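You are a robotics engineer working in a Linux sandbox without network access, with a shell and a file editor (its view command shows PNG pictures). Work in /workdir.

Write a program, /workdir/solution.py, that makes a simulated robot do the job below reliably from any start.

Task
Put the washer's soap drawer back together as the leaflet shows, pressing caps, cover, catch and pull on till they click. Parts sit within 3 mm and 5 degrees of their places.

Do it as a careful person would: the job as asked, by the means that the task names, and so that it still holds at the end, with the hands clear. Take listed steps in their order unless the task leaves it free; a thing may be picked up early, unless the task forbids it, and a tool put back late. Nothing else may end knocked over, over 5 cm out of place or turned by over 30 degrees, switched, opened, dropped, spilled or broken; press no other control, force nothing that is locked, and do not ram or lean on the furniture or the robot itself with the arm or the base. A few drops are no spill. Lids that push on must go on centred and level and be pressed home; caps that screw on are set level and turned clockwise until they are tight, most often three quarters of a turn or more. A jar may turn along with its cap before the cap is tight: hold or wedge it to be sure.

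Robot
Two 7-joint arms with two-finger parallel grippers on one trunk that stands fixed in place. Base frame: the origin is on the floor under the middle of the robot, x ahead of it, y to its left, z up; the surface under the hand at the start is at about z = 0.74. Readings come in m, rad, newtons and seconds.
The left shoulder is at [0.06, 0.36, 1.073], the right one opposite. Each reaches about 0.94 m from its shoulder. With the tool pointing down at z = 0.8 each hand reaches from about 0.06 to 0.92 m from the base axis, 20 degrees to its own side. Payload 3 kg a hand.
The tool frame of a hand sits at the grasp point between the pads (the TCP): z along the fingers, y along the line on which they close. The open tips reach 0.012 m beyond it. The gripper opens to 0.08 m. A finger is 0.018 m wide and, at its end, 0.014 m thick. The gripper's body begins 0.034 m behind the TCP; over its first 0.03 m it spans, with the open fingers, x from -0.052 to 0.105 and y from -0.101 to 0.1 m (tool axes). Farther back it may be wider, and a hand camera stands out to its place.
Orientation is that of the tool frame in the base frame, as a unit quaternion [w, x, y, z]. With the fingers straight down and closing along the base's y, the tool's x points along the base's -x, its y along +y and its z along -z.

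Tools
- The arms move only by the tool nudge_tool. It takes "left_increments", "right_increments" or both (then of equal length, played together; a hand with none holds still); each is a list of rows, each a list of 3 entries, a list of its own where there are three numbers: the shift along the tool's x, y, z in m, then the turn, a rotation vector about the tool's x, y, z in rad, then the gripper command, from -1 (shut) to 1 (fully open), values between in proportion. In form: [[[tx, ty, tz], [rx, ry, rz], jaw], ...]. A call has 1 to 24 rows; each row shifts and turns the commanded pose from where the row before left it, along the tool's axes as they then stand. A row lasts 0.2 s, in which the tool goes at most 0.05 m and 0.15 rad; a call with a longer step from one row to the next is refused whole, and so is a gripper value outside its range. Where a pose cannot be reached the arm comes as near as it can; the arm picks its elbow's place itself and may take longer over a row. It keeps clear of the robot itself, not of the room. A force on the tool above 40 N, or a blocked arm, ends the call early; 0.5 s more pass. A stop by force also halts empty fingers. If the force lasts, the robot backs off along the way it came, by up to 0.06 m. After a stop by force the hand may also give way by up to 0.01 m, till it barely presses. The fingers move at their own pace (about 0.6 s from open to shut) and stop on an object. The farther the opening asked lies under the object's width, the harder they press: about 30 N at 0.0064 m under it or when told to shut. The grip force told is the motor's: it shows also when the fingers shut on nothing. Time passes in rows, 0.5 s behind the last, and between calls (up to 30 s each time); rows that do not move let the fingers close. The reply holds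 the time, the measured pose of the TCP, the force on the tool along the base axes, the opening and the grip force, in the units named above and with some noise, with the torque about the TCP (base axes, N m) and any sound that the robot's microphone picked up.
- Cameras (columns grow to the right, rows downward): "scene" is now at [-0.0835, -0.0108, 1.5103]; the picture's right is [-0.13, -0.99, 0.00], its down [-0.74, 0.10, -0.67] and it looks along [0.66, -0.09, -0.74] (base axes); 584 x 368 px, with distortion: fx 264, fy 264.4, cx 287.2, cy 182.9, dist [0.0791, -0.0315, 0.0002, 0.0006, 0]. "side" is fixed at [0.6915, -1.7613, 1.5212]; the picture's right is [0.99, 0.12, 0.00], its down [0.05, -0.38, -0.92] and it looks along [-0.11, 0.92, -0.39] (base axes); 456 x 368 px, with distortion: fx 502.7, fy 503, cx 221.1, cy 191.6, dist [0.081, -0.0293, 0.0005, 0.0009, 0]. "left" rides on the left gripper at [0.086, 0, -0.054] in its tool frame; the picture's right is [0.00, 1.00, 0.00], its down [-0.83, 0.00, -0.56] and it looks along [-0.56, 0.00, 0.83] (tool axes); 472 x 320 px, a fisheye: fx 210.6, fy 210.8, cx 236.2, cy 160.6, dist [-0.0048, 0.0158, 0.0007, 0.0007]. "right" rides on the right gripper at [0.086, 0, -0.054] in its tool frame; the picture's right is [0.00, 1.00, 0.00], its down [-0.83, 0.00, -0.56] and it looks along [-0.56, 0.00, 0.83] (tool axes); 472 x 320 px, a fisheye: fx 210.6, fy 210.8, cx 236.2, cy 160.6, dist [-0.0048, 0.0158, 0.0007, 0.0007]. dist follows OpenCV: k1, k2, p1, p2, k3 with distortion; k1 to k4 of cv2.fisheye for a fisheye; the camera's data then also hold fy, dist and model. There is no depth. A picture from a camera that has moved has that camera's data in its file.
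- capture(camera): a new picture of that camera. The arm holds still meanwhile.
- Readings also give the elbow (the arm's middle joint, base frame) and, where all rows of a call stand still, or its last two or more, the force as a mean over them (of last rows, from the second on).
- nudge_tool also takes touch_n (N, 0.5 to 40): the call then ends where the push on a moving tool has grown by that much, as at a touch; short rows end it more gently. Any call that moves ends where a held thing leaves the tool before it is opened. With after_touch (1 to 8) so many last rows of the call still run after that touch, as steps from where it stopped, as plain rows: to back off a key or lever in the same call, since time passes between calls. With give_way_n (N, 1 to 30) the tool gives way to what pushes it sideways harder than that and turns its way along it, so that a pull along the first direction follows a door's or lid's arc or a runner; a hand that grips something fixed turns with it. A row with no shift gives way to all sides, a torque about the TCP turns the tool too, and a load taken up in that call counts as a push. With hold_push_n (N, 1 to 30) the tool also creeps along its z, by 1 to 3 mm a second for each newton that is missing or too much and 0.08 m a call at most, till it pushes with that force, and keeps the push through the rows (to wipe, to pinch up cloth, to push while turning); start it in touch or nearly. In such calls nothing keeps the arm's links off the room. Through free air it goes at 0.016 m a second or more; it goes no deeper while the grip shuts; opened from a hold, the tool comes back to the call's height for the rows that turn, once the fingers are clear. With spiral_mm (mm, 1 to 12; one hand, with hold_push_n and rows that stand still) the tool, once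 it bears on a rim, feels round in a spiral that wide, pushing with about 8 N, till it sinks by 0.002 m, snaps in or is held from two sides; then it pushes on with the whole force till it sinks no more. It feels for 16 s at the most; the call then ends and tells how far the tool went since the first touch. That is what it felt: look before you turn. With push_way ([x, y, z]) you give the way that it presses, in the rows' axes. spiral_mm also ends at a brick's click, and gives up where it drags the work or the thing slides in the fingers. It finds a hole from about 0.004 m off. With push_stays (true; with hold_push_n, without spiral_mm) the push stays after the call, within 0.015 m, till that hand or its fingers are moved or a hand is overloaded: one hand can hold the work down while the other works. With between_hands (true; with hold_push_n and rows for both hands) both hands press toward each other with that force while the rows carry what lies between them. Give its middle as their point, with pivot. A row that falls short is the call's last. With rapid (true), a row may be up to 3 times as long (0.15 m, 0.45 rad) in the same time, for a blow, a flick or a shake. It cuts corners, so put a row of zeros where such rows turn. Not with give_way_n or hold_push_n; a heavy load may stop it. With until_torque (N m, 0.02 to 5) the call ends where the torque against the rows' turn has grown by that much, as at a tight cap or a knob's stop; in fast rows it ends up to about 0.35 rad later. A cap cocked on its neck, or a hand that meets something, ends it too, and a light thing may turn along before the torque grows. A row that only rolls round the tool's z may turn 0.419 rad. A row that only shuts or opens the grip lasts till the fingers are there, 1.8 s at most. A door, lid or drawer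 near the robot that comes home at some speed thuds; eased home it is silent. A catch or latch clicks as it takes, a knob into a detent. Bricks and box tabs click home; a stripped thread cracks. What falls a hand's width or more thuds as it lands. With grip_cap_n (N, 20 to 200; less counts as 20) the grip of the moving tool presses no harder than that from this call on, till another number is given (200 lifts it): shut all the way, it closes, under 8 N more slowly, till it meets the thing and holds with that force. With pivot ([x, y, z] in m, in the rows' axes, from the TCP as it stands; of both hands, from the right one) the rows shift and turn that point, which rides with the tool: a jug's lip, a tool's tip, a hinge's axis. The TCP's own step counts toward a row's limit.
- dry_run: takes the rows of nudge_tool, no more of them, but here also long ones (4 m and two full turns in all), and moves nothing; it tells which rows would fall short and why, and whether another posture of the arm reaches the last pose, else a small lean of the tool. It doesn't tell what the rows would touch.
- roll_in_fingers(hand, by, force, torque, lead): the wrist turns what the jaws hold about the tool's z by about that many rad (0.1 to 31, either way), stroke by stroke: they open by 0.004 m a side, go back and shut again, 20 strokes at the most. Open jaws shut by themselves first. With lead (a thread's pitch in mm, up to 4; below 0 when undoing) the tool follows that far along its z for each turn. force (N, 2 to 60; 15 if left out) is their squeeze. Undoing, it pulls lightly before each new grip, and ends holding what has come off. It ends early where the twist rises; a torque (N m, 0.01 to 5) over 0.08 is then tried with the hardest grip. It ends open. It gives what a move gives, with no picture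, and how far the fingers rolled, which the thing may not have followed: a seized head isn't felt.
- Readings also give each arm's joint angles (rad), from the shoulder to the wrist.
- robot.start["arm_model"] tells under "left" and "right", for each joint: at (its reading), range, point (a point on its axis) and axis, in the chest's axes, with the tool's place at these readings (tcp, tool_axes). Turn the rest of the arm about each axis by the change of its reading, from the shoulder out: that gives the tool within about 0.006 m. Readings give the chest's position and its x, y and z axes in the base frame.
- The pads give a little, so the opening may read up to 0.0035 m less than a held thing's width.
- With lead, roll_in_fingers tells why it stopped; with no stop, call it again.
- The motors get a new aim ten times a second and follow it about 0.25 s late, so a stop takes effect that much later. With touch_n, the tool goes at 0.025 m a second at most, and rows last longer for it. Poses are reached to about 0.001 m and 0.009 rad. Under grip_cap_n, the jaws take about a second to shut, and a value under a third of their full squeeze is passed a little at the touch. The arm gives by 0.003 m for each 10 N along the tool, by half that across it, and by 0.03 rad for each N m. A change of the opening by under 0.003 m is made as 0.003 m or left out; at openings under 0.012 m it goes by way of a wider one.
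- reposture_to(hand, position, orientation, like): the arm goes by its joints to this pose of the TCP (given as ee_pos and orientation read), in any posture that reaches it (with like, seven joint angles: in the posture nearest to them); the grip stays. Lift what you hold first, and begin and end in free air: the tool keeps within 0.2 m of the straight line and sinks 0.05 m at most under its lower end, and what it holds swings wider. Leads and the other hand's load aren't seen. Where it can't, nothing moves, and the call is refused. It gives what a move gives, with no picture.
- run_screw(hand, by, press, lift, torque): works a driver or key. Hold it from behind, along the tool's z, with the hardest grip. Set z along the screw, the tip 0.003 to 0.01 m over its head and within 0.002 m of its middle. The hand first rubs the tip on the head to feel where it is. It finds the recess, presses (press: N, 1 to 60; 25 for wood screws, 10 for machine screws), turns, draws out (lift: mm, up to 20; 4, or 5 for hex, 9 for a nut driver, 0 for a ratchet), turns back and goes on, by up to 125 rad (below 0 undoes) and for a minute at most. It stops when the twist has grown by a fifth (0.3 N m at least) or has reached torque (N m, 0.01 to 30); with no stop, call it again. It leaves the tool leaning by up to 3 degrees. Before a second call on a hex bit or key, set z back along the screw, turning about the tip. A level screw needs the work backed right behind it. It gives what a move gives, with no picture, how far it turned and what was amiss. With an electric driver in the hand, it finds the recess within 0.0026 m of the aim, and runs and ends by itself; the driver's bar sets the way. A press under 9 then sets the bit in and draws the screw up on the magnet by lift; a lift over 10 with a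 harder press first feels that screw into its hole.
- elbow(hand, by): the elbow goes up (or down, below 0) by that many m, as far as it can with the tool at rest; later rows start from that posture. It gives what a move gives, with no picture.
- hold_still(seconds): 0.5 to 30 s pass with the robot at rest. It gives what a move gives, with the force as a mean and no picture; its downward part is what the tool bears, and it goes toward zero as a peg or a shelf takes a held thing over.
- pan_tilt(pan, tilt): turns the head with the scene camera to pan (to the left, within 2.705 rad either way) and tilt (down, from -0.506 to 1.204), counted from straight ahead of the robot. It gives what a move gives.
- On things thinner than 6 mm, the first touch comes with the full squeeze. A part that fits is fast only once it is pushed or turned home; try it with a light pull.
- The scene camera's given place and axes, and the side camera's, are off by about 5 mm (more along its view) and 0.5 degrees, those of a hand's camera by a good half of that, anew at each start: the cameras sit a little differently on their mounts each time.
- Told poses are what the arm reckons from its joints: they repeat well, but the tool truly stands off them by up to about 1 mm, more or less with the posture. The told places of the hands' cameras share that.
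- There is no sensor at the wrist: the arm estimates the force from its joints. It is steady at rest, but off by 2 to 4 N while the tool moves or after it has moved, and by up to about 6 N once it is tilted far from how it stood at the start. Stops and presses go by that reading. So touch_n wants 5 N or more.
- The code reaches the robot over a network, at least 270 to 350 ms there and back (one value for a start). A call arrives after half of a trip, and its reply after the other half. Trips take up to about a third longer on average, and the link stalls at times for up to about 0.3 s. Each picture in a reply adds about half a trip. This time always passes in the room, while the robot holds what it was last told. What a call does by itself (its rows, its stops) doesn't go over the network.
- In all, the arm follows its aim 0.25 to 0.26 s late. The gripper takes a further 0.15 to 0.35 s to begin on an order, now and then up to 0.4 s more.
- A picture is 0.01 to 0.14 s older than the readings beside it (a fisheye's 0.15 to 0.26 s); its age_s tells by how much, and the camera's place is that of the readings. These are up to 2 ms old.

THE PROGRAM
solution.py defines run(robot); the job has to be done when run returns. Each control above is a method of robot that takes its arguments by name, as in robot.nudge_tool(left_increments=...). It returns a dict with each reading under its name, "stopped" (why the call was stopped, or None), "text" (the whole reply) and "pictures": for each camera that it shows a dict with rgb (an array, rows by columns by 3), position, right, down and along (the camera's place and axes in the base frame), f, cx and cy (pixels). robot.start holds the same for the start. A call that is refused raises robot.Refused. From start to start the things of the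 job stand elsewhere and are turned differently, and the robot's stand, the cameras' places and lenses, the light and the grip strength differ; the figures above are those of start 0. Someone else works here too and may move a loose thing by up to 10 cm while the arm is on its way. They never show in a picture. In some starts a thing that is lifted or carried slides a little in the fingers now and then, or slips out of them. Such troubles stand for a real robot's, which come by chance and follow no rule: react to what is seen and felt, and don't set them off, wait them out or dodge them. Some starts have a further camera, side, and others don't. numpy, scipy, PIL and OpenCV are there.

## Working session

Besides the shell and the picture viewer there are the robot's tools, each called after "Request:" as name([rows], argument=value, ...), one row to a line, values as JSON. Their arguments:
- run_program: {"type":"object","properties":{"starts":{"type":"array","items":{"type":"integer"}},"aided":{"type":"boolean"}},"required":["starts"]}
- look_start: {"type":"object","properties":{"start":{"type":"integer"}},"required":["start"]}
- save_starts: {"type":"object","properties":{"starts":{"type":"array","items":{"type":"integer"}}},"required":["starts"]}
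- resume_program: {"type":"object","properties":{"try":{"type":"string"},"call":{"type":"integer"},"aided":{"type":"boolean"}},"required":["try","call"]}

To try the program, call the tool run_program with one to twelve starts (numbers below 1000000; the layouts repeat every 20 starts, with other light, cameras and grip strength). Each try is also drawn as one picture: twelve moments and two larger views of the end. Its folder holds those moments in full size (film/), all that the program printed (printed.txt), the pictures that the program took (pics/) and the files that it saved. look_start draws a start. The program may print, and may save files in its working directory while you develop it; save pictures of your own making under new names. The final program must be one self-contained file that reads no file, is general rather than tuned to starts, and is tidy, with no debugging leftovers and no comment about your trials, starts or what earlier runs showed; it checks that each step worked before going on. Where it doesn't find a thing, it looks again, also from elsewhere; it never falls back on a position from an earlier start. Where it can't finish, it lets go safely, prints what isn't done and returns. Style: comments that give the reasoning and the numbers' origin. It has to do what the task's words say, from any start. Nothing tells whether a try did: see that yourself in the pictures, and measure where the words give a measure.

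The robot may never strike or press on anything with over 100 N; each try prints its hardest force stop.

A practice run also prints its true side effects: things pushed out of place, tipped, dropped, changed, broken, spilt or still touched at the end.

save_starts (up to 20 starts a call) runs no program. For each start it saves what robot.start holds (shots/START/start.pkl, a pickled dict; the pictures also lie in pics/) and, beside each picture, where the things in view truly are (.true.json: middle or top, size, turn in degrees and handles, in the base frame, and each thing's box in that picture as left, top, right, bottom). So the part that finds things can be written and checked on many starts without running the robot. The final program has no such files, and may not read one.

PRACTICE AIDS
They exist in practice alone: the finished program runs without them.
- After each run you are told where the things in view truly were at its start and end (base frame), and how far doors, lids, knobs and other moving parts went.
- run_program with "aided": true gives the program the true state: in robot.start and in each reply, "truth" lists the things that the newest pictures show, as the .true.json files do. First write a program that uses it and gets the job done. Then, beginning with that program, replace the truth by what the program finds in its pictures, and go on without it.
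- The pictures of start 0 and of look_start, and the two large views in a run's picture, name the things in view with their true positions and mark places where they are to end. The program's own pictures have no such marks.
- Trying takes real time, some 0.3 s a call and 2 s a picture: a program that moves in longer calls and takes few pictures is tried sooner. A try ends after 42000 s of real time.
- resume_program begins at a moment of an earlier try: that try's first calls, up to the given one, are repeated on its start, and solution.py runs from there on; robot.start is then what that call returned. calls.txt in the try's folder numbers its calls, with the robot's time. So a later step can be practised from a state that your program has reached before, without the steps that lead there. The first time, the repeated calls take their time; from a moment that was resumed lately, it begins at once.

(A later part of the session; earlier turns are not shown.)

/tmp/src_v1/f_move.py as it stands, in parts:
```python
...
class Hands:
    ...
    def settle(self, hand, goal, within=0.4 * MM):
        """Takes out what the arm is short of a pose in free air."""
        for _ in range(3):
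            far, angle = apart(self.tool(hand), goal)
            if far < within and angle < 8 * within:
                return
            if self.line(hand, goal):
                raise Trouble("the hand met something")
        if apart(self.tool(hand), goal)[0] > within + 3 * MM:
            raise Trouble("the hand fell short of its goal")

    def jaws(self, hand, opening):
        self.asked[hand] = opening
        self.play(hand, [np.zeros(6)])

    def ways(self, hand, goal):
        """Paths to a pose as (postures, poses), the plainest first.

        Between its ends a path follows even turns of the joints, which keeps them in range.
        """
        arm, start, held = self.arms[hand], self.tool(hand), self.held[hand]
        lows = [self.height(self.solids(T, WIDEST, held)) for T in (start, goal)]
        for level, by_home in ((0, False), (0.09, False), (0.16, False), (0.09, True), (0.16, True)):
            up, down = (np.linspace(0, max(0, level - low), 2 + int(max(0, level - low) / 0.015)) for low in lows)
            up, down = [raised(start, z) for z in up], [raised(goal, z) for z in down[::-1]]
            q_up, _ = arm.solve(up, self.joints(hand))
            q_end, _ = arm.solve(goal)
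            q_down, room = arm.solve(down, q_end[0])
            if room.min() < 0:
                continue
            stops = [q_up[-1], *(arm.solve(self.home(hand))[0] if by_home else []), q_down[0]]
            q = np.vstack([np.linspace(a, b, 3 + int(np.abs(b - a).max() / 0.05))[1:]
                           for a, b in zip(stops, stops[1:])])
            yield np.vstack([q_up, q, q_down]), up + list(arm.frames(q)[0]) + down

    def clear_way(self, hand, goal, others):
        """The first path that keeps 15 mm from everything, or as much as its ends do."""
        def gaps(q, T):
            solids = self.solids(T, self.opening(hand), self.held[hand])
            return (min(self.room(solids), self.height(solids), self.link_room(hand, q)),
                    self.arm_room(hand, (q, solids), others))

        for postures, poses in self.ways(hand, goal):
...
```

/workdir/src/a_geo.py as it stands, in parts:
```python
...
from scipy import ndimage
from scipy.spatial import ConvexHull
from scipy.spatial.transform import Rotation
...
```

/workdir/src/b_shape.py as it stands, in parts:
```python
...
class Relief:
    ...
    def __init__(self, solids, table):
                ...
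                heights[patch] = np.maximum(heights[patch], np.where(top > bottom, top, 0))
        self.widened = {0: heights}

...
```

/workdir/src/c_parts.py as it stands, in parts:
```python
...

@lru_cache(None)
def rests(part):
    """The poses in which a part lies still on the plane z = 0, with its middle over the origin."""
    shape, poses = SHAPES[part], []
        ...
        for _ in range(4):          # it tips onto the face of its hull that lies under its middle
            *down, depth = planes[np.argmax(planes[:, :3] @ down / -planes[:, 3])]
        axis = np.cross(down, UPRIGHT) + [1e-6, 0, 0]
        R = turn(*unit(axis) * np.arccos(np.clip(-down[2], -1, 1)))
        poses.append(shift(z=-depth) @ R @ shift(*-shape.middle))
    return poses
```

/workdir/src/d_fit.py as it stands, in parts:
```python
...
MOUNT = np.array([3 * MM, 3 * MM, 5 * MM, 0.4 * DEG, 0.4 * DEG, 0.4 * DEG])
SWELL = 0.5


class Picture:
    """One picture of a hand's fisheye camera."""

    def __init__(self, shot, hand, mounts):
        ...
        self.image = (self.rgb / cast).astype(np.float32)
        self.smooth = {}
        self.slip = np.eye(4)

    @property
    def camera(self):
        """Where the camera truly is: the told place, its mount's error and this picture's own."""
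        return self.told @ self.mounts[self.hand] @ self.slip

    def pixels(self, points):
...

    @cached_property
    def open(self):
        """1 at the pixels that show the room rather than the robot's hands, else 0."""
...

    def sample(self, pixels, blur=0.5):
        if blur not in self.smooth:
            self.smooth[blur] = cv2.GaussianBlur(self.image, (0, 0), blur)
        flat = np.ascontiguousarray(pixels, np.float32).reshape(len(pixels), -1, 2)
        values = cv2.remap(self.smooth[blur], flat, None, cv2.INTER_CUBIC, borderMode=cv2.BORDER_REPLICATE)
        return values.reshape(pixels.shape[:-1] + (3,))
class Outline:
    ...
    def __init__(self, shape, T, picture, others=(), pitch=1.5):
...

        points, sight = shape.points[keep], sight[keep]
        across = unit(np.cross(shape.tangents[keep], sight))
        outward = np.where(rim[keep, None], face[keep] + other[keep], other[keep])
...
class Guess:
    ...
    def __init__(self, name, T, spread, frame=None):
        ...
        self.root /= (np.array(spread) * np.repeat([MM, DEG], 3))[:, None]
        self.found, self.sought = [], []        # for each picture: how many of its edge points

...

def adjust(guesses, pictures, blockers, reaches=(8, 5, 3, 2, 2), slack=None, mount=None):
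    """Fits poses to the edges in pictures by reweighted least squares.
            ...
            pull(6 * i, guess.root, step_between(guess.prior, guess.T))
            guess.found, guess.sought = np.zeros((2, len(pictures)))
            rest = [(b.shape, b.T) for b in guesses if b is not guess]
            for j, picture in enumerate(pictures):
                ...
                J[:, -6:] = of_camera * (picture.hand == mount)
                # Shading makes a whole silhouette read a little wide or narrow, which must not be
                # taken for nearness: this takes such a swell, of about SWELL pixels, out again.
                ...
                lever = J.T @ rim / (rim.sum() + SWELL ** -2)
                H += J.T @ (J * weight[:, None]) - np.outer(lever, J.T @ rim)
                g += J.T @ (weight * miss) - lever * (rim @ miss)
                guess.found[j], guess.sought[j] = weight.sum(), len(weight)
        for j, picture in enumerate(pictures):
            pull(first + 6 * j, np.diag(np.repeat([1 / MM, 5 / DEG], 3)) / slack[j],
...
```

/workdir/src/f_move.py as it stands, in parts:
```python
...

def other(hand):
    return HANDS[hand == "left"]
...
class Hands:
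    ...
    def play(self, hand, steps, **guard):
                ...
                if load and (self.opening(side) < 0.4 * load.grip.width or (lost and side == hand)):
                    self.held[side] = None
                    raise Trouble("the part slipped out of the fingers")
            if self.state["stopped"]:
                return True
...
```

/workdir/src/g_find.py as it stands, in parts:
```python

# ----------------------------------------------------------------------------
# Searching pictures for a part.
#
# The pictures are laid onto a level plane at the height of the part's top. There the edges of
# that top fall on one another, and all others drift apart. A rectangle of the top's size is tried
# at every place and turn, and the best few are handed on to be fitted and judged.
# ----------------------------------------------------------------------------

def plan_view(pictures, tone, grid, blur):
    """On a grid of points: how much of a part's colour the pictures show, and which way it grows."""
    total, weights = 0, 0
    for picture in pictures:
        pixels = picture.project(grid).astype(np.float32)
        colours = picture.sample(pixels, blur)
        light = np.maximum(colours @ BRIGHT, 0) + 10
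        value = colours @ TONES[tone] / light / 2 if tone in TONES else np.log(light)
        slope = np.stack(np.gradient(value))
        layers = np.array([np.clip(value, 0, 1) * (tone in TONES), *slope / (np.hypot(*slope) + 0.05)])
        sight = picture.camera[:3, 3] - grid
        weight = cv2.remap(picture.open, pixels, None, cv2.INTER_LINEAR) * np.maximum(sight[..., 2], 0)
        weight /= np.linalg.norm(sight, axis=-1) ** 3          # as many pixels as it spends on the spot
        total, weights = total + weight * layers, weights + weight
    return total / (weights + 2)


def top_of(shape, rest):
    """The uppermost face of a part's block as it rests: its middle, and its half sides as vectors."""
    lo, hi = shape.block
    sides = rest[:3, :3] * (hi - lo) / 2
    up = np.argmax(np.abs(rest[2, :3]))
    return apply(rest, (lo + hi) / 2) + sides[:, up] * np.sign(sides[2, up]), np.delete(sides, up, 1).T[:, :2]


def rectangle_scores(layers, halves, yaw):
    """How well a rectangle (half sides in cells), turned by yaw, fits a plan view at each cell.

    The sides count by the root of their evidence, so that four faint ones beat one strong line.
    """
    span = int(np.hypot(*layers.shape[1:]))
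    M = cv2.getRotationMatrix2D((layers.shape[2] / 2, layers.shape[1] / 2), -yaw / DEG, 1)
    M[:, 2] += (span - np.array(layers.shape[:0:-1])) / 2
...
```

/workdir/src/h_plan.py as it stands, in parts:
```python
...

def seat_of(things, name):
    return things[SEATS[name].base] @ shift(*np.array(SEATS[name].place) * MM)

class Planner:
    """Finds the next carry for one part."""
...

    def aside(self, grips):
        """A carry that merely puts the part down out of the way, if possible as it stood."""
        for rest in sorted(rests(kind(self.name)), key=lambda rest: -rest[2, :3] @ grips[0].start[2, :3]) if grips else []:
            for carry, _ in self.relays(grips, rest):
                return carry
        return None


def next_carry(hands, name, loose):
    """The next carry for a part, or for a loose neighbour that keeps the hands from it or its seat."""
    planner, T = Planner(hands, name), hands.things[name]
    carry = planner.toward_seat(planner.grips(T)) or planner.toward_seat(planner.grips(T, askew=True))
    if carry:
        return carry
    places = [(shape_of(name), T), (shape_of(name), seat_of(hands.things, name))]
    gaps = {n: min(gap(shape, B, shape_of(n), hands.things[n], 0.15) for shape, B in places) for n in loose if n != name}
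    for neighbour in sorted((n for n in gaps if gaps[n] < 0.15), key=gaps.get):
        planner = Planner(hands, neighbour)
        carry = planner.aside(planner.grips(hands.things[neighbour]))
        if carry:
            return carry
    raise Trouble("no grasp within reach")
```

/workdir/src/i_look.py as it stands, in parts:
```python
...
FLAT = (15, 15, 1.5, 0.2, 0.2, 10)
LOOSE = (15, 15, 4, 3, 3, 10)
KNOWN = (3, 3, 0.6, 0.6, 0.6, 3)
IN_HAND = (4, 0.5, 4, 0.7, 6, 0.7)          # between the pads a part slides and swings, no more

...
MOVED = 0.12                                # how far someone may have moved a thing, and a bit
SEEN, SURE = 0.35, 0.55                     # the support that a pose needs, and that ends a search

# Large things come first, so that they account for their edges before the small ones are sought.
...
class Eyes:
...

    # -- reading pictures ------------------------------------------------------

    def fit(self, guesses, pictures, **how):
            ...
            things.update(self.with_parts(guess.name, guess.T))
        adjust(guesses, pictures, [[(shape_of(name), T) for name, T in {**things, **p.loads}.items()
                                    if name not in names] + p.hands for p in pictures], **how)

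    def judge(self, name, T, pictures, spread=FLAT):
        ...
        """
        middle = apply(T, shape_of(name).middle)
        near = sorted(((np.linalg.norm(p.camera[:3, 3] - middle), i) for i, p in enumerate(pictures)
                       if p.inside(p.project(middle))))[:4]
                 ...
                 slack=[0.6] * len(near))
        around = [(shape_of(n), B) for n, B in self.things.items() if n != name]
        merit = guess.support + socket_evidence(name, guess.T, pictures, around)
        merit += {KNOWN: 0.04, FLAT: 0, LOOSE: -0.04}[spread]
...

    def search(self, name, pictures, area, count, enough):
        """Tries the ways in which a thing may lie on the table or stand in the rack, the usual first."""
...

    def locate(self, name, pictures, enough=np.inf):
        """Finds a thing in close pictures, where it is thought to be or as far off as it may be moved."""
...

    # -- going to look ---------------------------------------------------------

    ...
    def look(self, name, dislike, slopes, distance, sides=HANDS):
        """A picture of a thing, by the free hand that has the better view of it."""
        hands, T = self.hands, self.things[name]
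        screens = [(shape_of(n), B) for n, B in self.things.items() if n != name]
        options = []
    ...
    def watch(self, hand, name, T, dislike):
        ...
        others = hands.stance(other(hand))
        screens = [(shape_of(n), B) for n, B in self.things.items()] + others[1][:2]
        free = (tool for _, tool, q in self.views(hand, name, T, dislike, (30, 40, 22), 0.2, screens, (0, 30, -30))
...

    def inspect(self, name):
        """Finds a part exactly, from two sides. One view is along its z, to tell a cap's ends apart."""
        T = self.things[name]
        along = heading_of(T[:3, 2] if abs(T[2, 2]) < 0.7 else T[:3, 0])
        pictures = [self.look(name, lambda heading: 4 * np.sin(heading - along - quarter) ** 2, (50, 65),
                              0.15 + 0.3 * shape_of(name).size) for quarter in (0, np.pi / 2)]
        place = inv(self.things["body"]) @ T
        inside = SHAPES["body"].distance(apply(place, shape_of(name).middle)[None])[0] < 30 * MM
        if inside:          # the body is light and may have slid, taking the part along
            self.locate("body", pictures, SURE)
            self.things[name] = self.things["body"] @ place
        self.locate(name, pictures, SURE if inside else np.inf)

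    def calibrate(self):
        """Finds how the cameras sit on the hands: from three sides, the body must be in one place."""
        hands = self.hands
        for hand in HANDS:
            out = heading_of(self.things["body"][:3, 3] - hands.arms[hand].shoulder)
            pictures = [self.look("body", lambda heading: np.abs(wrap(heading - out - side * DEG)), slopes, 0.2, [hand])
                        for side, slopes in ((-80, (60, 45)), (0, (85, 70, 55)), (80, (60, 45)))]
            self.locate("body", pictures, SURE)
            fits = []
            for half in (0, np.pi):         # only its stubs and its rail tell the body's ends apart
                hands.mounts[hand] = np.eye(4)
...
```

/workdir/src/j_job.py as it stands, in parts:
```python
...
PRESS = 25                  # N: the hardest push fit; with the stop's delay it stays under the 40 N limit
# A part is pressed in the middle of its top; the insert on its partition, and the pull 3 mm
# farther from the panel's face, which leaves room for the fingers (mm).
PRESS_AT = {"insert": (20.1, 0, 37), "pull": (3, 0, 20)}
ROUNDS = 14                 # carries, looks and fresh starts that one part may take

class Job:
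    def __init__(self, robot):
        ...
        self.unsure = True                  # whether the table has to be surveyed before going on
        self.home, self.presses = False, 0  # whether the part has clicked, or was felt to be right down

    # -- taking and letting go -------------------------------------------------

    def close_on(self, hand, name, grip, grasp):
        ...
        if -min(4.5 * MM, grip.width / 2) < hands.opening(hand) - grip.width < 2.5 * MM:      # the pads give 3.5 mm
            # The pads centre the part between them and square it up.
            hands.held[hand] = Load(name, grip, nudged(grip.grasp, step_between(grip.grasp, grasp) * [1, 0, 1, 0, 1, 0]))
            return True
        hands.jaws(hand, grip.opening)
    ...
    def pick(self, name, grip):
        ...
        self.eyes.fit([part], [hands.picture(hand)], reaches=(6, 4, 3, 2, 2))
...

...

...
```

```bash
cd /workdir && python3 - <<'E'
exec(open('/workdir/w/sub.py').read())
between('d_fit',"                # Shading makes a whole","                guess.found[j], guess","""                H += J.T @ (J * weight[:, None])
                g += J.T @ (weight * miss)
                guess.edges[j] = marks(targets, normals), weight
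""")
sub('d_fit',"SWELL = 0.5\n","")
sub('d_fit',"""            guess.found, guess.sought = np.zeros((2, len(pictures)))
""","""            guess.edges = [(np.zeros((0, 4)), np.zeros(0))] * len(pictures)
""")
sub('d_fit',"""                guess.found[j], guess.sought[j] = weight.sum(), len(weight)
""","")
between('d_fit',"        self.found, self.sought = [], []","def adjust(",'''        self.edges = []             # for each picture: its edge points' marks, and how well each shows

    @property
    def found(self):
        return np.array([weights.sum() for _, weights in self.edges])

    @property
    def sought(self):
        return np.array([len(weights) for _, weights in self.edges])

    @property
    def support(self):
        """The share of the expected edges that the pictures show; a handful of them proves little."""
        return self.found.sum() / (self.sought.sum() + 15)


''')
sub('d_fit','''class Picture:
''','''def marks(pixels, normals):
    """Edge points with their directions, such that 20 degrees count as much as two pixels."""
    angle = 2 * heading_of(normals.T)
    return np.c_[pixels, 3 * np.cos(angle), 3 * np.sin(angle)]


class Picture:
''')
sub('d_fit','''        self.smooth = {}
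        self.slip = np.eye(4)
''','''        self.smooth, self.claims = {}, {}
        self.settled, self.slip = np.eye(4), np.eye(4)
''')
sub('d_fit','''        return self.told @ self.mounts[self.hand] @ self.slip
''','''        return self.told @ self.mounts[self.hand] @ self.settled @ self.slip

    def settle(self):
        """Keeps the camera where the last fit has put it."""
        self.settled, self.slip = self.settled @ self.slip, np.eye(4)
''')
between('d_fit','''    @cached_property
    def open(self):''','    def sample(','''    def depths(self, solids):
        """For each pixel, how far away the nearest of the solids is."""
        pixels = np.moveaxis(np.mgrid[:self.size[1]:4, :self.size[0]:4][::-1], 0, -1) + 1.5
        eye, depths = self.camera[:3, 3], np.full(pixels.shape[:2], 9.0)
        ends = eye + self.rays(pixels.reshape(-1, 2))
        for shape, T in solids:
            depths = np.minimum(depths, shape.first_hit(apply(inv(T), eye), apply(inv(T), ends)).reshape(depths.shape))
        return cv2.resize(depths * self.inside(pixels), tuple(self.size), interpolation=cv2.INTER_NEAREST)

    @cached_property
    def open(self):
        """1 at the pixels that show the room rather than the robot's hands, else 0."""
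        return cv2.erode((self.depths(self.hands) > 1).astype(np.float32), np.ones((7, 7)))

    def claimed(self, edge_marks, things):
        """Which of these edge points one of the things accounts for."""
        known = [np.zeros((0, 4))]
        for name, T in things.items():
            if (name, *T.flat) not in self.claims:
                self.claims[name, *T.flat] = marks(*Outline(shape_of(name), T, self).in_picture(T))
            known.append(self.claims[name, *T.flat])
        return np.isfinite(KDTree(np.vstack(known)).query(edge_marks, distance_upper_bound=2.5)[0])

''')
between('d_fit','    def sample(','        flat = np.ascont','''    def blurred(self, blur):
        if blur not in self.smooth:
            self.smooth[blur] = cv2.GaussianBlur(self.image, (0, 0), blur)
        return self.smooth[blur]

    def sample(self, pixels, blur=0.5):
''')
sub('d_fit','cv2.remap(self.smooth[blur], flat','cv2.remap(self.blurred(blur), flat')
sub('d_fit','''            if (name, *T.flat) not in self.claims:
                self.claims[name, *T.flat] = marks(*Outline(shape_of(name), T, self).in_picture(T))
            known.append(self.claims[name, *T.flat])
''','''            key = name, T.tobytes()
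            if key not in self.claims:
                self.claims[key] = marks(*Outline(shape_of(name), T, self).in_picture(T))
            known.append(self.claims[key])
''')
sub('a_geo','import ConvexHull','import ConvexHull, KDTree')
sub('d_fit','''        points, sight = shape.points[keep], sight[keep]
''','''        points, sight = shape.points[keep], sight[keep]
''')
open('/workdir/src/g_find.py','a').write('''

# ----------------------------------------------------------------------------
# A part that has fallen may lean on anything. Poses are drawn at random, and those whose edges
# best meet edges that nothing else accounts for are bred from.
# ----------------------------------------------------------------------------

SLANTS = 12                 # edges are sorted into so many directions


def stray_edges(picture, tone, things):
    """For each direction, a map of the unexplained edges that may belong to a part of this tone."""
    image = picture.blurred(0.8)
    light = np.maximum(image @ BRIGHT, 0) + 15
    if tone in TONES:
        colour = image @ TONES[tone] / light
        channels, fitting = (np.log(light), colour), colour > 0.2
    else:
        channels, fitting = (np.log(light),), np.ptp(image, axis=2) / light < 0.25
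    fitting = cv2.dilate(fitting.astype(np.uint8), np.ones((5, 5))) * picture.open
    maps = np.zeros((SLANTS, *light.shape), np.float32)
    for channel in channels:
        slope = np.stack(np.gradient(channel)[::-1], -1)
        steepness = np.linalg.norm(slope, axis=-1)
        rows, columns = np.nonzero(fitting * (steepness > 0.015))
        normals = unit(slope[rows, columns])
        ahead, behind = (ndimage.map_coordinates(steepness, (rows + s * normals[:, 1], columns + s * normals[:, 0]),
                                                 order=1) for s in (1, -1))
        crest = steepness[rows, columns] >= np.maximum(ahead, behind)
        crest[crest] = ~picture.claimed(marks(np.c_[columns, rows][crest], normals[crest]), things)
        slants = np.rint(heading_of(normals.T) / np.pi * SLANTS).astype(int) % SLANTS
        np.maximum.at(maps, (slants[crest], rows[crest], columns[crest]),
                      np.minimum(steepness[rows, columns][crest] / 0.05, 1))
    return maps


def meeting_edges(shape, poses, views, count):
    """How well about so many edge points of a shape meet the views' edges, at each of many poses."""
    some = slice(None, None, max(1, len(shape.points) // count))
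    points, tangents, face1, face2 = (a[some] for a in (shape.points, shape.tangents, shape.face1, shape.face2))
    scores = np.zeros(len(poses))
    for picture, depths, maps in views:
        to_camera = inv(picture.camera) @ poses
        eyes = -np.einsum("nji,nj->ni", to_camera[:, :3, :3], to_camera[:, :3, 3])
        front1, front2 = (eyes @ face.T > np.sum(face * points, 1) for face in (face1, face2))
        seen = (front1 != front2) | (front1 & (np.sum(face1 * face2, 1) < 0.5))
        at, ahead = (apply_each(to_camera, p)[seen] for p in (points, points + MM * tangents))
        pixels = picture.pixels(at)
        slants = np.rint((heading_of((picture.pixels(ahead) - pixels).T) / np.pi + 0.5) * SLANTS).astype(int) % SLANTS
        columns, rows = np.clip(np.rint(pixels), 0, picture.size - 1).astype(int).T
        gains = (maps[slants, rows, columns] - 0.3) * (np.linalg.norm(at, axis=1) < depths[rows, columns] + 4 * MM)
        scores += np.bincount(np.nonzero(seen)[0], gains, len(poses))
    return scores


def fallen_poses(name, pictures, things, relief, around, reach):
    """The most likely poses of a part that lies anyhow, within reach of a point."""
    shape, chance = shape_of(name), np.random.default_rng(0)
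    solids = [(shape_of(n), T) for n, T in things.items()]
    edges = [(p, p.depths(solids + p.hands), stray_edges(p, shape.tone, things)) for p in pictures]
    extent = (shape.hi - shape.lo) / 2
    levers = np.sqrt(np.sum(extent ** 2) - extent ** 2)
    poses = np.tile(np.eye(4), (60000, 1, 1))
    poses[:, :3, :3] = Rotation.random(len(poses), random_state=0).as_matrix()
    poses[:, :2, 3] = around[:2] + chance.normal(0, reach / 2, (len(poses), 2))
    poses = poses @ shift(*-shape.middle)
    # It lies somewhere between the table and the top of what is under it.
    low, high = relief.table - apply_each(poses, shape.corners)[..., 2].min(1), -relief.clearance(shape, poses, 4)
    poses[:, 2, 3] += low + (high - low) * chance.random(len(poses))
    for spread, kept, count in ((10, 1500, 50), (7, 600, 70), (4, 200, 120), (2, 60, 200)):
        views = []
        for picture, depths, maps in edges:
            wide = ndimage.maximum_filter(maps, (3, spread + 1, spread + 1), mode="wrap")
            views.append((picture, depths, ndimage.uniform_filter(wide, (1, spread + 1, spread + 1))))
        scores = np.concatenate([meeting_edges(shape, batch, views, count)
                                 for batch in np.array_split(poses, 1 + len(poses) // 3000)])
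        best = np.argsort(-scores)[:kept]
        poses, scores = poses[best], scores[best]
        for _ in range(25):
            steps = chance.normal(0, 1, (kept, 6)) * spread * MM * 2 ** chance.uniform(-2, 1, (kept, 1))
            moves = np.tile(np.eye(4), (kept, 1, 1))
            moves[:, :3, :3], moves[:, :3, 3] = Rotation.from_rotvec(steps[:, 3:] / levers).as_matrix(), steps[:, :3] / 2
            tries = poses @ shift(*shape.middle) @ moves @ shift(*-shape.middle)
            tries[:, 2, 3] += np.maximum(relief.table - apply_each(tries, shape.corners)[..., 2].min(1), 0)
            gains = meeting_edges(shape, tries, views, count)
            poses[gains > scores], scores = tries[gains > scores], np.maximum(gains, scores)
    poses, distinct = poses[np.argsort(-scores)], []
    for T in poses:
        if all(KDTree(apply(B, shape.corners)).query(apply(T, shape.corners))[0].mean() > 3 * MM for B in distinct):
            distinct.append(T)
    return distinct[:6]
''')
sub('b_shape','''        self.widened = {0: heights}''','''        self.table, self.widened = table, {0: heights}''')
E
python3 -c "import sys; print(sys.version)"; grep -n "slack\|in_fingers" src/*.py | cut -c1-160
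```

```text
3.13.15 (main, Aug  5 2026, 12:25:43) [GCC 15.3.0]
src/d_fit.py:253:def adjust(guesses, pictures, blockers, reaches=(8, 5, 3, 2, 2), slack=None, mount=None):
src/d_fit.py:257:    camera may shift by its slack (mm); with mount, that hand's camera is calibrated as well.
src/d_fit.py:261:    slack = [0.2] * len(pictures) if slack is None else slack
src/d_fit.py:289:            pull(first + 6 * j, np.diag(np.repeat([1 / MM, 5 / DEG], 3)) / slack[j],
src/i_look.py:71:                 slack=[0.6] * len(near))
src/i_look.py:126:    def in_fingers(self, hand, pictures):
src/i_look.py:133:            self.fit(guesses[-1:], pictures, reaches=(10, 7, 5, 3, 2, 2), slack=[0.2, 2][:len(pictures)])
src/j_job.py:89:            self.eyes.in_fingers(giver, pictures)
src/j_job.py:91:            self.eyes.fit([part], pictures, reaches=(5, 3, 2, 2), slack=[2, 0.2])
src/j_job.py:120:        eyes.in_fingers(hand, [picture])
src/j_job.py:129:            eyes.in_fingers(hand, pictures)
src/j_job.py:134:            eyes.fit(guesses, pictures, reaches=(5, 3, 2, 2), slack=(0.2, 2))
```

```bash
cd /workdir && python3 - <<'E'
exec(open('/workdir/w/sub.py').read())
# ---- i_look
sub('i_look','''LOOSE = (15, 15, 4, 3, 3, 10)
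''','''LOOSE = (15, 15, 4, 3, 3, 10)
FREE = (15, 15, 15, 20, 20, 20)
''')
sub('i_look','''SEEN, SURE = 0.35, 0.55                     # the support that a pose needs, and that ends a search
''','''# Shares of a thing's edges. A dim part between the fingers shows a good third of them, a part in the
# body over half, and one that lies in the open 0.7 and more.
DIM, SEEN, SURE, PLAIN = 0.25, 0.42, 0.55, 0.68
''')
between('i_look','''        around = [(shape_of(n), B) for n, B in self.things.items() if n != name]
''','''    def search(''','''        others = {n: B for n, B in self.things.items() if n not in self.with_parts(name, T)}
        found, sought = 0, 15
        for picture, (edge_marks, weights) in zip(pictures, guess.edges):
            own = ~picture.claimed(edge_marks, others)          # another thing's edge is no evidence
            found, sought = found + weights[own].sum(), sought + np.where(own, 1, 0.3).sum()
        merit = found / sought + socket_evidence(name, guess.T, pictures, solids_of(others))
        merit += {KNOWN: 0.04, FLAT: 0, LOOSE: -0.04, FREE: -0.05}[spread]
        return Sighting(merit, np.mean(guess.sought * [far for far, _ in near]), guess.T)

''')
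sub('i_look','''        adjust(guesses, pictures, [[(shape_of(name), T) for name, T in {**things, **p.loads}.items()
                                    if name not in names] + p.hands for p in pictures], **how)
''','''        adjust(guesses, pictures, [solids_of({**things, **p.loads}, names) + p.hands for p in pictures], **how)
''')
between('i_look','''    def locate(self''','''    # -- going to look''','''    def nearby(self, name, pictures, enough):
        """Seeks a thing where it is thought to be, then on the table as far off as it may be moved."""
        best = self.recheck(name, self.things[name], pictures)
        if best.merit < enough:
            middle = middle_of(name, self.things[name])[:2]
            found = self.search(name, pictures, (middle - MOVED, middle + MOVED), 2, np.inf)
            best = best_of([best, found, self.recheck(name, found.T, pictures)])
        return best

    def fallen(self, name, pictures):
        """Seeks a part in any pose. Its block is the same from four sides, so each of them is tried."""
        shape, others = shape_of(name), {n: T for n, T in self.things.items() if n != name}
        block = shift(*np.mean(shape.block, 0))
        flips = [block @ turn(*np.pi * axis) @ inv(block) for axis in np.r_[np.zeros((1, 3)), np.eye(3)]]
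        poses = fallen_poses(name, pictures, others, self.hands.relief(**{name: None}),
                             middle_of(name, self.things[name]), MOVED)
        return best_of(self.judge(name, T @ flip, pictures, FREE)
                       for T in poses for flip in flips[:2 if len(twins(name)) > 1 else 4])

    def accept(self, name, sighting):
        if sighting.merit < SEEN:
            raise Trouble(f"the {kind(name)} is not where it was")
        self.note(name, sighting.T)

    def locate_body(self, pictures):
        self.accept("body", self.nearby("body", pictures, SURE))

    def in_fingers(self, hand, pictures, slack=None):
        """Finds how a part lies in the fingers; it may have slid or swung since it was taken."""
        load, tool, tries = self.hands.held[hand], self.hands.tool(hand), []
        was = tool @ inv(squared(load.grip, load.grasp))
        slides = [(0, 0, 0), (0, 6, 0), (6, 0, 0), (-6, 0, 0), (0, 12, 0)]
        for x, z, swing in slides + [(0, z, swing) for swing in (8, -8, 16, -16, 28, -28) for z in (0, 7)]:
            slide = shift(x * MM, 0, PAD + z * MM) @ turn(y=swing * DEG) @ shift(z=-PAD)
            guess = Guess(load.name, tool @ slide @ inv(tool) @ was, IN_HAND, tool)
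            self.fit([guess], pictures, reaches=(10, 7, 5, 3, 2, 2), slack=slack)
            # Between like fits the nearer one wins: each 10 mm cost 0.03.
            tries.append(Sighting(guess.support - 3 * farthest(load.name, guess.T, was), 1, guess.T))
            if best_of(tries).merit > SURE and len(tries) >= len(slides):
                break
        if best_of(tries).merit < DIM:
            raise Trouble(f"the {kind(load.name)} is not seen in the fingers")
        self.hands.held[hand] = load._replace(grasp=inv(best_of(tries).T) @ tool)

    def relate(self, hand, base, pictures):
        """Fits the part in a hand, the body and the part's base in it, all in the same pictures.

        The second camera rides on the other arm, so its place is 2 mm in doubt until the body fixes it.
        """
        hands, tool = self.hands, self.hands.tool(hand)
        body = Guess("body", self.things["body"], FLAT)
        self.fit([body], pictures, reaches=(5, 3, 2, 2), slack=(0.2, 2))
        self.note("body", body.T)
        pictures[-1].settle()
        self.in_fingers(hand, pictures)
        load = hands.held[hand]
        guesses = [Guess(load.name, tool @ inv(load.grasp), IN_HAND, tool), Guess("body", body.T, FLAT)]
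        guesses += [Guess(base, self.things[base], SEATED)] * (base != "body")
        self.fit(guesses, pictures, reaches=(3, 2, 2), slack=(0.2, 1))
        if guesses[1].support < SEEN:
            raise Trouble("the body is not where it was")
        if base != "body":
            self.fitted[base] = inv(guesses[1].T) @ guesses[2].T
        self.note("body", guesses[1].T)
        hands.held[hand] = load._replace(grasp=inv(guesses[0].T) @ tool)

''')
sub('i_look','''IN_HAND = (''','''SEATED = (0.7, 0.7, 0.1, 0.05, 0.05, 0.5)
IN_HAND = (''')
between('i_look','''    def inspect(self''','''    def calibrate(''','''    def inspect(self, name):
        """Finds a part exactly, from two sides, or from four if it is not plain to see.

        One view is along its z, to tell a cap's ends apart.
        """
        T = self.things[name]
        along, far = heading_of(T[:3, 2] if abs(T[2, 2]) < 0.7 else T[:3, 0]), 0.15 + 0.3 * shape_of(name).size
        pictures = [self.look(name, lambda heading: 4 * np.sin(heading - along - quarter) ** 2, (50, 65), far)
                    for quarter in (0, np.pi / 2)]
        seated = off_seat(self.things, name).near
        if gap(shape_of(name), T, SHAPES["body"], self.things["body"], 0.05) < 0.05:
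            place = inv(self.things["body"]) @ T
            self.locate_body(pictures)          # it is light and may have slid, taking the part along
            self.things[name] = self.things["body"] @ place if seated else T
        best = self.nearby(name, pictures, SURE if seated else np.inf)
        if best.merit < (SURE if seated else PLAIN):
            for first in [heading_of(picture.camera[:3, 2]) for picture in pictures]:
                pictures.append(self.look(name, lambda heading: np.cos(heading - first), (70, 85, 55), far))
            best = best_of([self.nearby(name, pictures, np.inf), self.fallen(name, pictures)])
        self.accept(name, best)
        return farthest(name, T, best.T) < 0.03

''')
sub('i_look','self.locate("body", pictures, SURE)','self.locate_body(pictures)')
sub('i_look','screens = [(shape_of(n), B) for n, B in self.things.items() if n != name]','screens = solids_of(self.things, [name])')
sub('i_look','screens = [(shape_of(n), B) for n, B in self.things.items()] + others[1][:2]','screens = solids_of(self.things) + others[1][:2]')
sub('i_look','middle = apply(T, shape_of(name).middle)\n        near','middle = middle_of(name, T)\n        near')
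sub('g_find','    solids = [(shape_of(n), T) for n, T in things.items()]\n','')
sub('g_find','p.depths(solids + p.hands)','p.depths(solids_of(things) + p.hands)')
# ---- c_parts
sub('c_parts','''@lru_cache(None)
def rests(''','''def middle_of(name, T):
    return apply(T, shape_of(name).middle)


def solids_of(things, without=()):
    return [(shape_of(name), T) for name, T in things.items() if name not in without]


def farthest(name, A, B):
    """How far a part's corners move between two poses, at the most; twins count as the same."""
    corners = shape_of(name).corners
    return np.linalg.norm(apply_each(A @ twins(name), corners) - apply(B, corners), axis=2).max(1).min()


def seat_of(things, name):
    return things[SEATS[name].base] @ shift(*np.array(SEATS[name].place) * MM)


Offset = namedtuple("Offset", "near up angle")


def off_seat(things, name):
    """Whether a part is in its seat, if not right down yet, and how far it is too high and turned."""
    T, seat = things[name], seat_of(things, name)
    off = middle_of(name, inv(seat) @ T) - shape_of(name).middle
    angle = (np.arccos(np.clip(T[:3, 2] @ seat[:3, 2], -1, 1)) if kind(name) == "cap"
             else min(apart(twin, T)[1] for twin in seat @ twins(name)))
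    return Offset(np.hypot(*off[:2]) < 4 * MM and abs(off[2]) < 12 * MM and angle < 10 * DEG, off[2], angle)


def standing(shape, R):
    """The pose with this turn in which a shape touches the plane z = 0, its middle over the origin."""
    T = pose(rotation=R[:3, :3]) @ shift(*-shape.middle)
    return raised(T, -apply(T, shape.corners)[:, 2].min())


@lru_cache(None)
def rests(''')
sub('c_parts','''lies still on the plane z = 0, with its middle over the origin."""''','''lies still on the plane z = 0."""''')
sub('c_parts','''            *down, depth = planes[np.argmax(planes[:, :3] @ down / -planes[:, 3])]
''','''            down = planes[np.argmax(planes[:, :3] @ down / -planes[:, 3]), :3]
''')
sub('c_parts','''        R = turn(*unit(axis) * np.arccos(np.clip(-down[2], -1, 1)))
        poses.append(shift(z=-depth) @ R @ shift(*-shape.middle))
''','''        poses.append(standing(shape, turn(*unit(axis) * np.arccos(np.clip(-down[2], -1, 1)))))
''')
# ---- h_plan
between('h_plan','def seat_of(','class Planner','''def squared(grip, grasp):
    """A grasp as the closed pads make it: they centre the part between them and square it up."""
    return nudged(grip.grasp, step_between(grip.grasp, grasp) * [1, 0, 1, 0, 1, 0])


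''')
between('h_plan','    def aside(self',None,'''    def aside(self, grips):
        """A carry that merely puts the part out of the way: if possible as it stood, else as it hangs."""
        if not grips:
            return None
        usual = sorted(rests(kind(self.name)), key=lambda rest: -rest[2, :3] @ grips[0].start[2, :3])
        hanging = standing(self.shape, DOWN @ inv(grips[0].grasp))
        return next((carry for rest in usual + [hanging] for carry, _ in self.relays(grips, rest)), None)


def next_carry(hands, name, loose):
    """The next carry for a part, or for a loose neighbour that keeps the hands from it or its seat."""
    things = hands.things

    def plan():
        planner = Planner(hands, name)
        return (planner.toward_seat(planner.grips(things[name]))
                or planner.toward_seat(planner.grips(things[name], askew=True)))

    carry = plan()
    if carry:
        return carry
    gaps = {n: min(gap(shape_of(name), T, shape_of(n), things[n], 0.15) for T in (things[name], seat_of(things, name)))
            for n in loose if n != name}
    neighbours = {n: things.pop(n) for n in sorted(gaps, key=gaps.get) if gaps[n] < 0.15}
    helps = neighbours and plan()
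    things.update(neighbours)
    for neighbour in neighbours if helps else ():
        planner = Planner(hands, neighbour)
        carry = planner.aside(planner.grips(things[neighbour]))
        if carry:
            return carry
    raise Trouble("no grasp within reach")
''')
# ---- f_move
sub('f_move','''                    self.held[side] = None
                    raise Trouble("the part slipped out of the fingers")
''','''                    T = self.tool(side) @ inv(load.grasp)
                    fall = self.relief().clearance(shape_of(load.name), T[None], 0)[0]
                    self.held[side], self.things[load.name] = None, raised(T, -max(fall, 0))
                    raise Slip("the part slipped out of the fingers")
''')
sub('f_move','''def other(hand):''','''class Slip(Trouble):
    """A part has fallen. It is sought where it fell before the whole table is."""


def other(hand):''')
# ---- j_job
sub('j_job','''            # The pads centre the part between them and square it up.
            hands.held[hand] = Load(name, grip, nudged(grip.grasp, step_between(grip.grasp, grasp) * [1, 0, 1, 0, 1, 0]))
''','''            hands.held[hand] = Load(name, grip, squared(grip, grasp))
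''')
sub('j_job','self.eyes.in_fingers(giver, pictures)','self.eyes.in_fingers(giver, pictures, slack=(0.2, 2))')
sub('j_job','if part.found.sum() < SEEN * (part.sought.sum() - 20):','if part.found.sum() < DIM * (part.sought.sum() - 20):')
sub('j_job','eyes.locate("body", [picture], SURE)','eyes.locate_body([picture])')
between('j_job','''        for _ in range(3):
            pictures = [hands''','''    def press(self''','''        for _ in range(3):
            eyes.relate(hand, base, [hands.picture(h) for h in (hand, other(hand))[:1 + bool(way)]])
            if farthest(name, hands.tool(hand) @ inv(hands.held[hand].grasp), waiting()) < 2 * MM:
                break
            hands.line(hand, waiting() @ hands.held[hand].grasp)
        if way:
            hands.follow(other(hand), way[::-1])
        return self.things[base] @ place

    def enter(self, name, hand, end, offsets):
        """Lowers a part toward its seat, aimed off by one offset after the other, till it goes in.

        Gives the height that is left, or None. A part that stops midway has swung in the fingers.
        """
        hands, travel = self.hands, SEATS[name].travel * MM
        tool, clicks, left = end @ hands.held[hand].grasp, hands.clicks, travel + 1 * MM
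        for offset in offsets:
            aim = shift(*end[:3, :3] @ offset) @ tool
            if offset.any():
                hands.lift(hand, 4 * MM)
                hands.line(hand, raised(aim, left + 4 * MM))
            left = hands.sink(hand, aim, left + 1 * MM, 4 * MM, touch=7, speed=0.015)
            if left < np.clip(0.6 * travel, 5 * MM, 11 * MM) or hands.clicks > clicks:
                return left
            if left < travel - 6 * MM:
                break
        hands.line(hand, raised(hands.tool(hand), hands.table + HOVER - end[2, 3] - left), 0.03)
        return None

    def insert(self, carry):
        """Puts a part into its seat. Where it stands on an edge, it feels round for the way in."""
        hands, name, hand = self.hands, carry.name, carry.grip.hand
        for radius, first in PECKS:
            end, clicks = self.align(carry), hands.clicks
            if name == "pull":
                hands.sink(hand, end @ hands.held[hand].grasp, 2 * MM, speed=0.015)
                return self.release(hand, seat_of(self.things, name))
            ring = [radius * MM * turn(z=(first + heading) * DEG)[:3, 0] for heading in (90, 270, 0, 180)]
            left = self.enter(name, hand, end, [np.zeros(3), *ring])
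            if left is not None:
                if kind(name) in CLICKING and hands.clicks == clicks:
                    hands.feel(hand, raised(hands.tool(hand), -left - 12 * MM), PRESS, 0.01)
                self.home = hands.clicks > clicks if kind(name) in CLICKING else left < 2.5 * MM
                return self.release(hand, end)
            carry = carry._replace(end=end)
        raise Trouble("the part does not go in")

''')
between('j_job','''        hands, T = self.hands, self.things[name]
        top =''','''        relief, planner = hands.relief''','''        hands, seat = self.hands, seat_of(self.things, name)
        top = np.array(PRESS_AT.get(name, (0, 0, shape_of(name).hi[2] / MM))) * MM + (0, 0, TIP)
        spot = apply(raised(seat, off_seat(self.things, name).up), top)
        tools = np.array([shift(*spot) @ turn(z=heading_of(seat[:3, 0]) + yaw * DEG) @ DOWN for yaw in range(0, 360, 30)])
''')
sub('j_job','relief.clearance(fingers(0), tools, 2)','relief.clearance(fingers(0), tools, 1)')
sub('j_job','"pull": (3, 0, 20)}','"pull": (4.5, 0, 20)}')
sub('j_job','and the pull 3 mm','and the pull 4.5 mm')
sub('j_job','''ROUNDS = 14 ''','''# The seats forgive about 1 mm. Round the aim, four more tries are made at this radius (mm) and turn.
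PECKS = ((1.2, 0), (1.4, 45), (2.4, 0), (2.4, 45))
ROUNDS = 20 ''')
between('j_job','''    def off_seat(self''','''def run(robot''','''    def carry_on(self, name, load):
        """The next carry for a part that is in a hand. After two mishaps with it, it is laid down."""
        planner, grips = Planner(self.hands, load.name), [load.grip._replace(askew=False)]
        carry = load.name == name and self.mishaps < 2 and planner.toward_seat(grips)
        carry = carry or planner.aside([load.grip._replace(grasp=load.grasp)])
        if not carry:
            raise Trouble("nowhere to put the part")
        return carry

    def advance(self, name):
        """Does the next thing that a part needs; True once it is seen to sit in its place."""
        hands, eyes = self.hands, self.eyes
        load = next((load for load in hands.held.values() if load), None)
        if load:
            carry = self.carry_on(name, load)
        else:
            if not eyes.inspect(name):          # it was not where the cameras were aimed
                eyes.inspect(name)
            near, up, angle = off_seat(self.things, name)
            if near:
                # A click may have gone unheard: then the part stays right down under hard presses.
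                if (self.home and up < 4 * MM and angle < 5 * DEG) or (self.presses >= 2 and up < 1.5 * MM):
                    eyes.fit_in(name)
                    return True
                if self.presses < 3:
                    self.press(name)
                    return False
            carry = next_carry(hands, name, [n for n in SEATS if n in self.things and n not in eyes.fitted])
            self.home, self.presses, self.mishaps = False, 0, 0
            self.pick(carry.name, carry.grip)
        {"seat": self.insert, "table": self.put_down, "pass": self.hand_over}[carry.goal](carry)
        return False

    def fit_part(self, name):
        hands, things = self.hands, self.things
        self.home, self.presses, places = False, 0, []
        for _ in range(ROUNDS):
            try:
                for hand in HANDS:
                    hands.rise(hand)
                if self.unsure:
                    places += [things[name]] if name in things else []
                    self.eyes.survey()
                    self.unsure = False
                    if name not in things and not any(hands.held.values()):
                        # The survey finds what lies on the table. It may have fallen into its seat, too.
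                        things[name] = places.pop() if len(places) % 2 else seat_of(things, name)
                if self.advance(name):
                    return True
            except Slip:
                pass
            except (Trouble, self.robot.Refused):
                self.unsure, self.mishaps = True, self.mishaps + 1
        return False

    def finish(self):
        """Lays down what is still held and takes the hands away."""
        hands = self.hands
        for hand in HANDS:
            try:
                if hands.held[hand]:
                    self.put_down(self.carry_on(None, hands.held[hand]))
                hands.rise(hand)
                hands.park(hand)
            except (Trouble, self.robot.Refused) as trouble:
                print(f"The {hand} hand could not be put away: {trouble}.")


''')
sub('j_job','''felt to be right down
''','''felt to be right down
        self.mishaps = 0                    # since the last part was taken up
''')
sub('i_look','''    # -- reading pictures''','''    def fit_in(self, name):
        """Notes a part as fitted. It sits level on its seat, but with some play to the sides."""
        seat = seat_of(self.things, name)
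        twin = min(self.things[name] @ twins(name), key=lambda twin: apart(twin, seat)[1])
        self.fitted[name] = inv(self.things["body"]) @ nudged(seat, step_between(seat, twin) * [1, 1, 0, 0, 0, 1])
        self.note("body", self.things["body"])

    # -- reading pictures''')
E
grep -n "def rise" -A8 src/f_move.py
```

```text
168:    def rise(self, hand):
169-        """Takes the hand straight up into free air; there an empty one opens, to clear the view."""
170-        lacking = CRUISE - self.height(hand, self.tool(hand))
171-        if lacking > 10 * MM:
172-            self.lift(hand, lacking)
173-        if not self.held[hand] and self.asked[hand] < WIDEST:
174-            self.jaws(hand, WIDEST)
175-
176-    def ways(self, hand, goal):
```

```bash
cd /workdir && python3 - <<'E'
exec(open('/workdir/w/sub.py').read())
between('j_job','''    def fit_part(self''','''    def finish(''','''    def look_round(self, name):
        """Surveys the table. A part that is not on it is sought by turns at its seat and where it was."""
        things, last = self.things, self.things.get(name)
        self.eyes.survey()
        self.unsure = False
        if name not in things and not any(self.hands.held.values()):
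            things[name] = seat_of(things, name) if self.elsewhere is None else self.elsewhere
            self.elsewhere = last

    def fit_part(self, name):
        self.home, self.presses, self.elsewhere = False, 0, None
        for _ in range(ROUNDS):
            try:
                for hand in HANDS:
                    self.hands.rise(hand)
                if self.unsure:
                    self.look_round(name)
                if self.advance(name):
                    return True
            except Slip:
                pass
            except (Trouble, self.robot.Refused):
                self.unsure, self.mishaps = True, self.mishaps + 1
        return False

''')
sub('j_job','''        self.mishaps = 0                    # since the last part was taken up
''','''        self.mishaps = 0                    # since the last part was taken up
        self.elsewhere = None               # the other place where a lost part may be
''')
sub('i_look','''        for hand in HANDS:
            hands.rise(hand)
        for hand in HANDS:
            hands.park''','''        for hand in HANDS:
            hands.park''')
# dev trace
between('w/dtrace.py','def _before_loc(','def _after_cal(','''def _before_near(self,name,pictures,enough=0): self._pics=pictures; self._was=self.things[name]
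_wrap(Eyes,'nearby',before=_before_near)
_wrap(Eyes,'inspect',before=lambda self,name:_best.pop(name,None))
_wrap(Eyes,'locate_body',before=lambda self,p:_best.pop('body',None))
def _after_fallen(self,r,name,pictures): say(f'  [{_n()}] HUNT {name} {r.merit:.2f}',r.T is not None and f'up {r.T[2,:3]} z {(middle_of(name,r.T)[2]-self.hands.table)*1e3:.0f} '+_truth(name,r.T),f't={time.time()-T0:.0f}')
_wrap(Eyes,'fallen',_after_fallen)
_accept=Eyes.accept
def _acc(self,name,s):
    pictures=self._pics; was=self.things[name]
    _keep([(name,s.T if s.T is not None else was)],pictures)
    _accept(self,name,s); T=s.T
    say(f'  [{_n()}] locate {name} {_merits(name)} moved {np.linalg.norm(middle_of(name,T)-middle_of(name,was))*1e3:.1f} up {T[2,:3]}',_truth(name,T))
    if name in SEATS and SEATS[name].base in self.things:
        o=off_seat(self.things,name)
        if o.near: say(f'  [{_n()}] at seat up {o.up*1e3:.1f} {o.angle/DEG:.1f}° clicked {_J[0].home} presses {_J[0].presses}')
Eyes.accept=_acc
def _after_inf(self,r,hand,pictures,slack=None):
    l=self.hands.held[hand]; T=self.hands.tool(hand)@inv(l.grasp); _keep([(l.name,T)],pictures)
    say(f'  [{_n()}] in fingers {_infs[0]:.2f} off nominal',np.round(step_between(l.grasp,l.grip.grasp)*S6,1),_truth(l.name,T))
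_wrap(Eyes,'in_fingers',_after_inf,lambda *a,**k:_infs.__setitem__(0,0))
''')
between('w/dtrace.py','def _after_off(','def _say_carry','')
sub('w/dtrace.py',"    if who in('judge','in_fingers'): return\n","    if who=='in_fingers': _infs[0]=max(_infs[0],guesses[0].support)\n    if who in('judge','in_fingers') or (who=='relate' and len(guesses)==1): return\n")
sub('w/dtrace.py',"T0=time.time(); ","T0=time.time(); _infs=[0]; ")
open('/workdir/w/ddrop.py','w').write('''# practice only: lets go of each part once, somewhere on its way to the seat
_rng=[None]; _dropped={}
_follow=Hands.follow
def _drop_follow(self,hand,poses):
    import sys
    load=self.held[hand]
    if _rng[0] is None: _rng[0]=np.random.default_rng(int(abs(self.robot.start['left_ee_pos'][0])*1e4))
    who=sys._getframe(2).f_code.co_name
    if poses and load and who=='align' and load.name not in _dropped:
        _dropped[load.name]=True
        if _rng[0].random()<DROP_CHANCE:
            far=np.array([np.linalg.norm((T-poses[-1])[:2,3]) for T in poses])
            k=max(8,int(np.argmax(far<=_rng[0].uniform(*DROP_RANGE)+1e-4)))
            _follow(self,hand,poses[:k+1]); say(f'[{_n()}] DROP {load.name} {far[k]*1e3:.0f} mm from the seat')
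            self.held[hand]=None; self.jaws(hand,load.grip.width+0.02); self.held[hand]=load; self.jaws(hand,0)
    return _follow(self,hand,poses)
Hands.follow=_drop_follow
DROP_CHANCE=0.5; DROP_RANGE=(0.0,0.25)
_fit_part=Job.fit_part
def _go_on(self,name):
    ok=SEATS[name].base in ('body',*self.eyes.fitted) and _fit_part(self,name)
    if not ok:
        if any(self.hands.held.values()): self.finish()
        self.unsure=True
    return ok or name!='divider'
Job.fit_part=_go_on
ROUNDS=9
''')
sub('w/sum.py',"        elif 'PRESS' in l","        elif 'DROP' in l: out.append(f'\\n   DROP@{n} '+' '.join(l.split()[2:4]))\n        elif 'HUNT' in l: out.append(f'hunt@{n}:'+l.split()[3])\n        elif 'PRESS' in l")
E
python3 w/build.py dlog dtrace && cat > w/t10.py <<'E'
"""replays a survey and a hunt on old pictures"""
exec(open('/workdir/w/rp2.py').read())
import time
R=Replay('013_start16'); st=R.states[0]; h,E=R.h,R.E
h.things.update(st['things']); h.mounts.update(st['mounts']); h.table=st['table']; E.facing=st['facing']
ns=[n for n,e in R.calls.items() if e['call']=='capture' and 48<n<68]; P=[R.pic(n) for n in ns]; print(ns)
t=time.time(); h.things.pop('divider'); E.recognise(SEARCH_ORDER,P); print(time.time()-t,list(h.things))
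for n in h.things: print(n,round(E.recheck(n,h.things[n],P).merit,2),end=' ')
h.things['divider']=seat_of(h.things,'divider'); c=middle_of('divider',h.things['divider'])
P=sorted(P,key=lambda p:np.linalg.norm(p.camera[:3,3]-c))[:4]
t=time.time(); s=E.fallen('divider',P); print(time.time()-t,s.merit,s.T[2],R.err(P[0].n,'divider',s.T))
sheet([tile(p,[('divider',s.T)],c,0.2) for p in P],['']*4,'w/m.png',4)
E
python3 w/t10.py
```

```text
2208 lines
[51, 53, 55, 57, 60, 62, 64, 66]
11.066307544708252 ['leaflet', 'body', 'rack', 'panel', 'insert', 'cover', 'green', 'gate', 'catch', 'cap1', 'cap2', 'pull']
leaflet 0.89 body 0.68 rack 0.88 panel 0.86 insert 0.88 cover 0.91 green 0.88 gate 0.79 catch 0.86 cap1 0.86 cap2 0.75 pull 0.88 6.801013469696045 0.6876402525013745 [-0.01 -0.99  0.15  0.79] [-1.57 -1.53  0.52]
```

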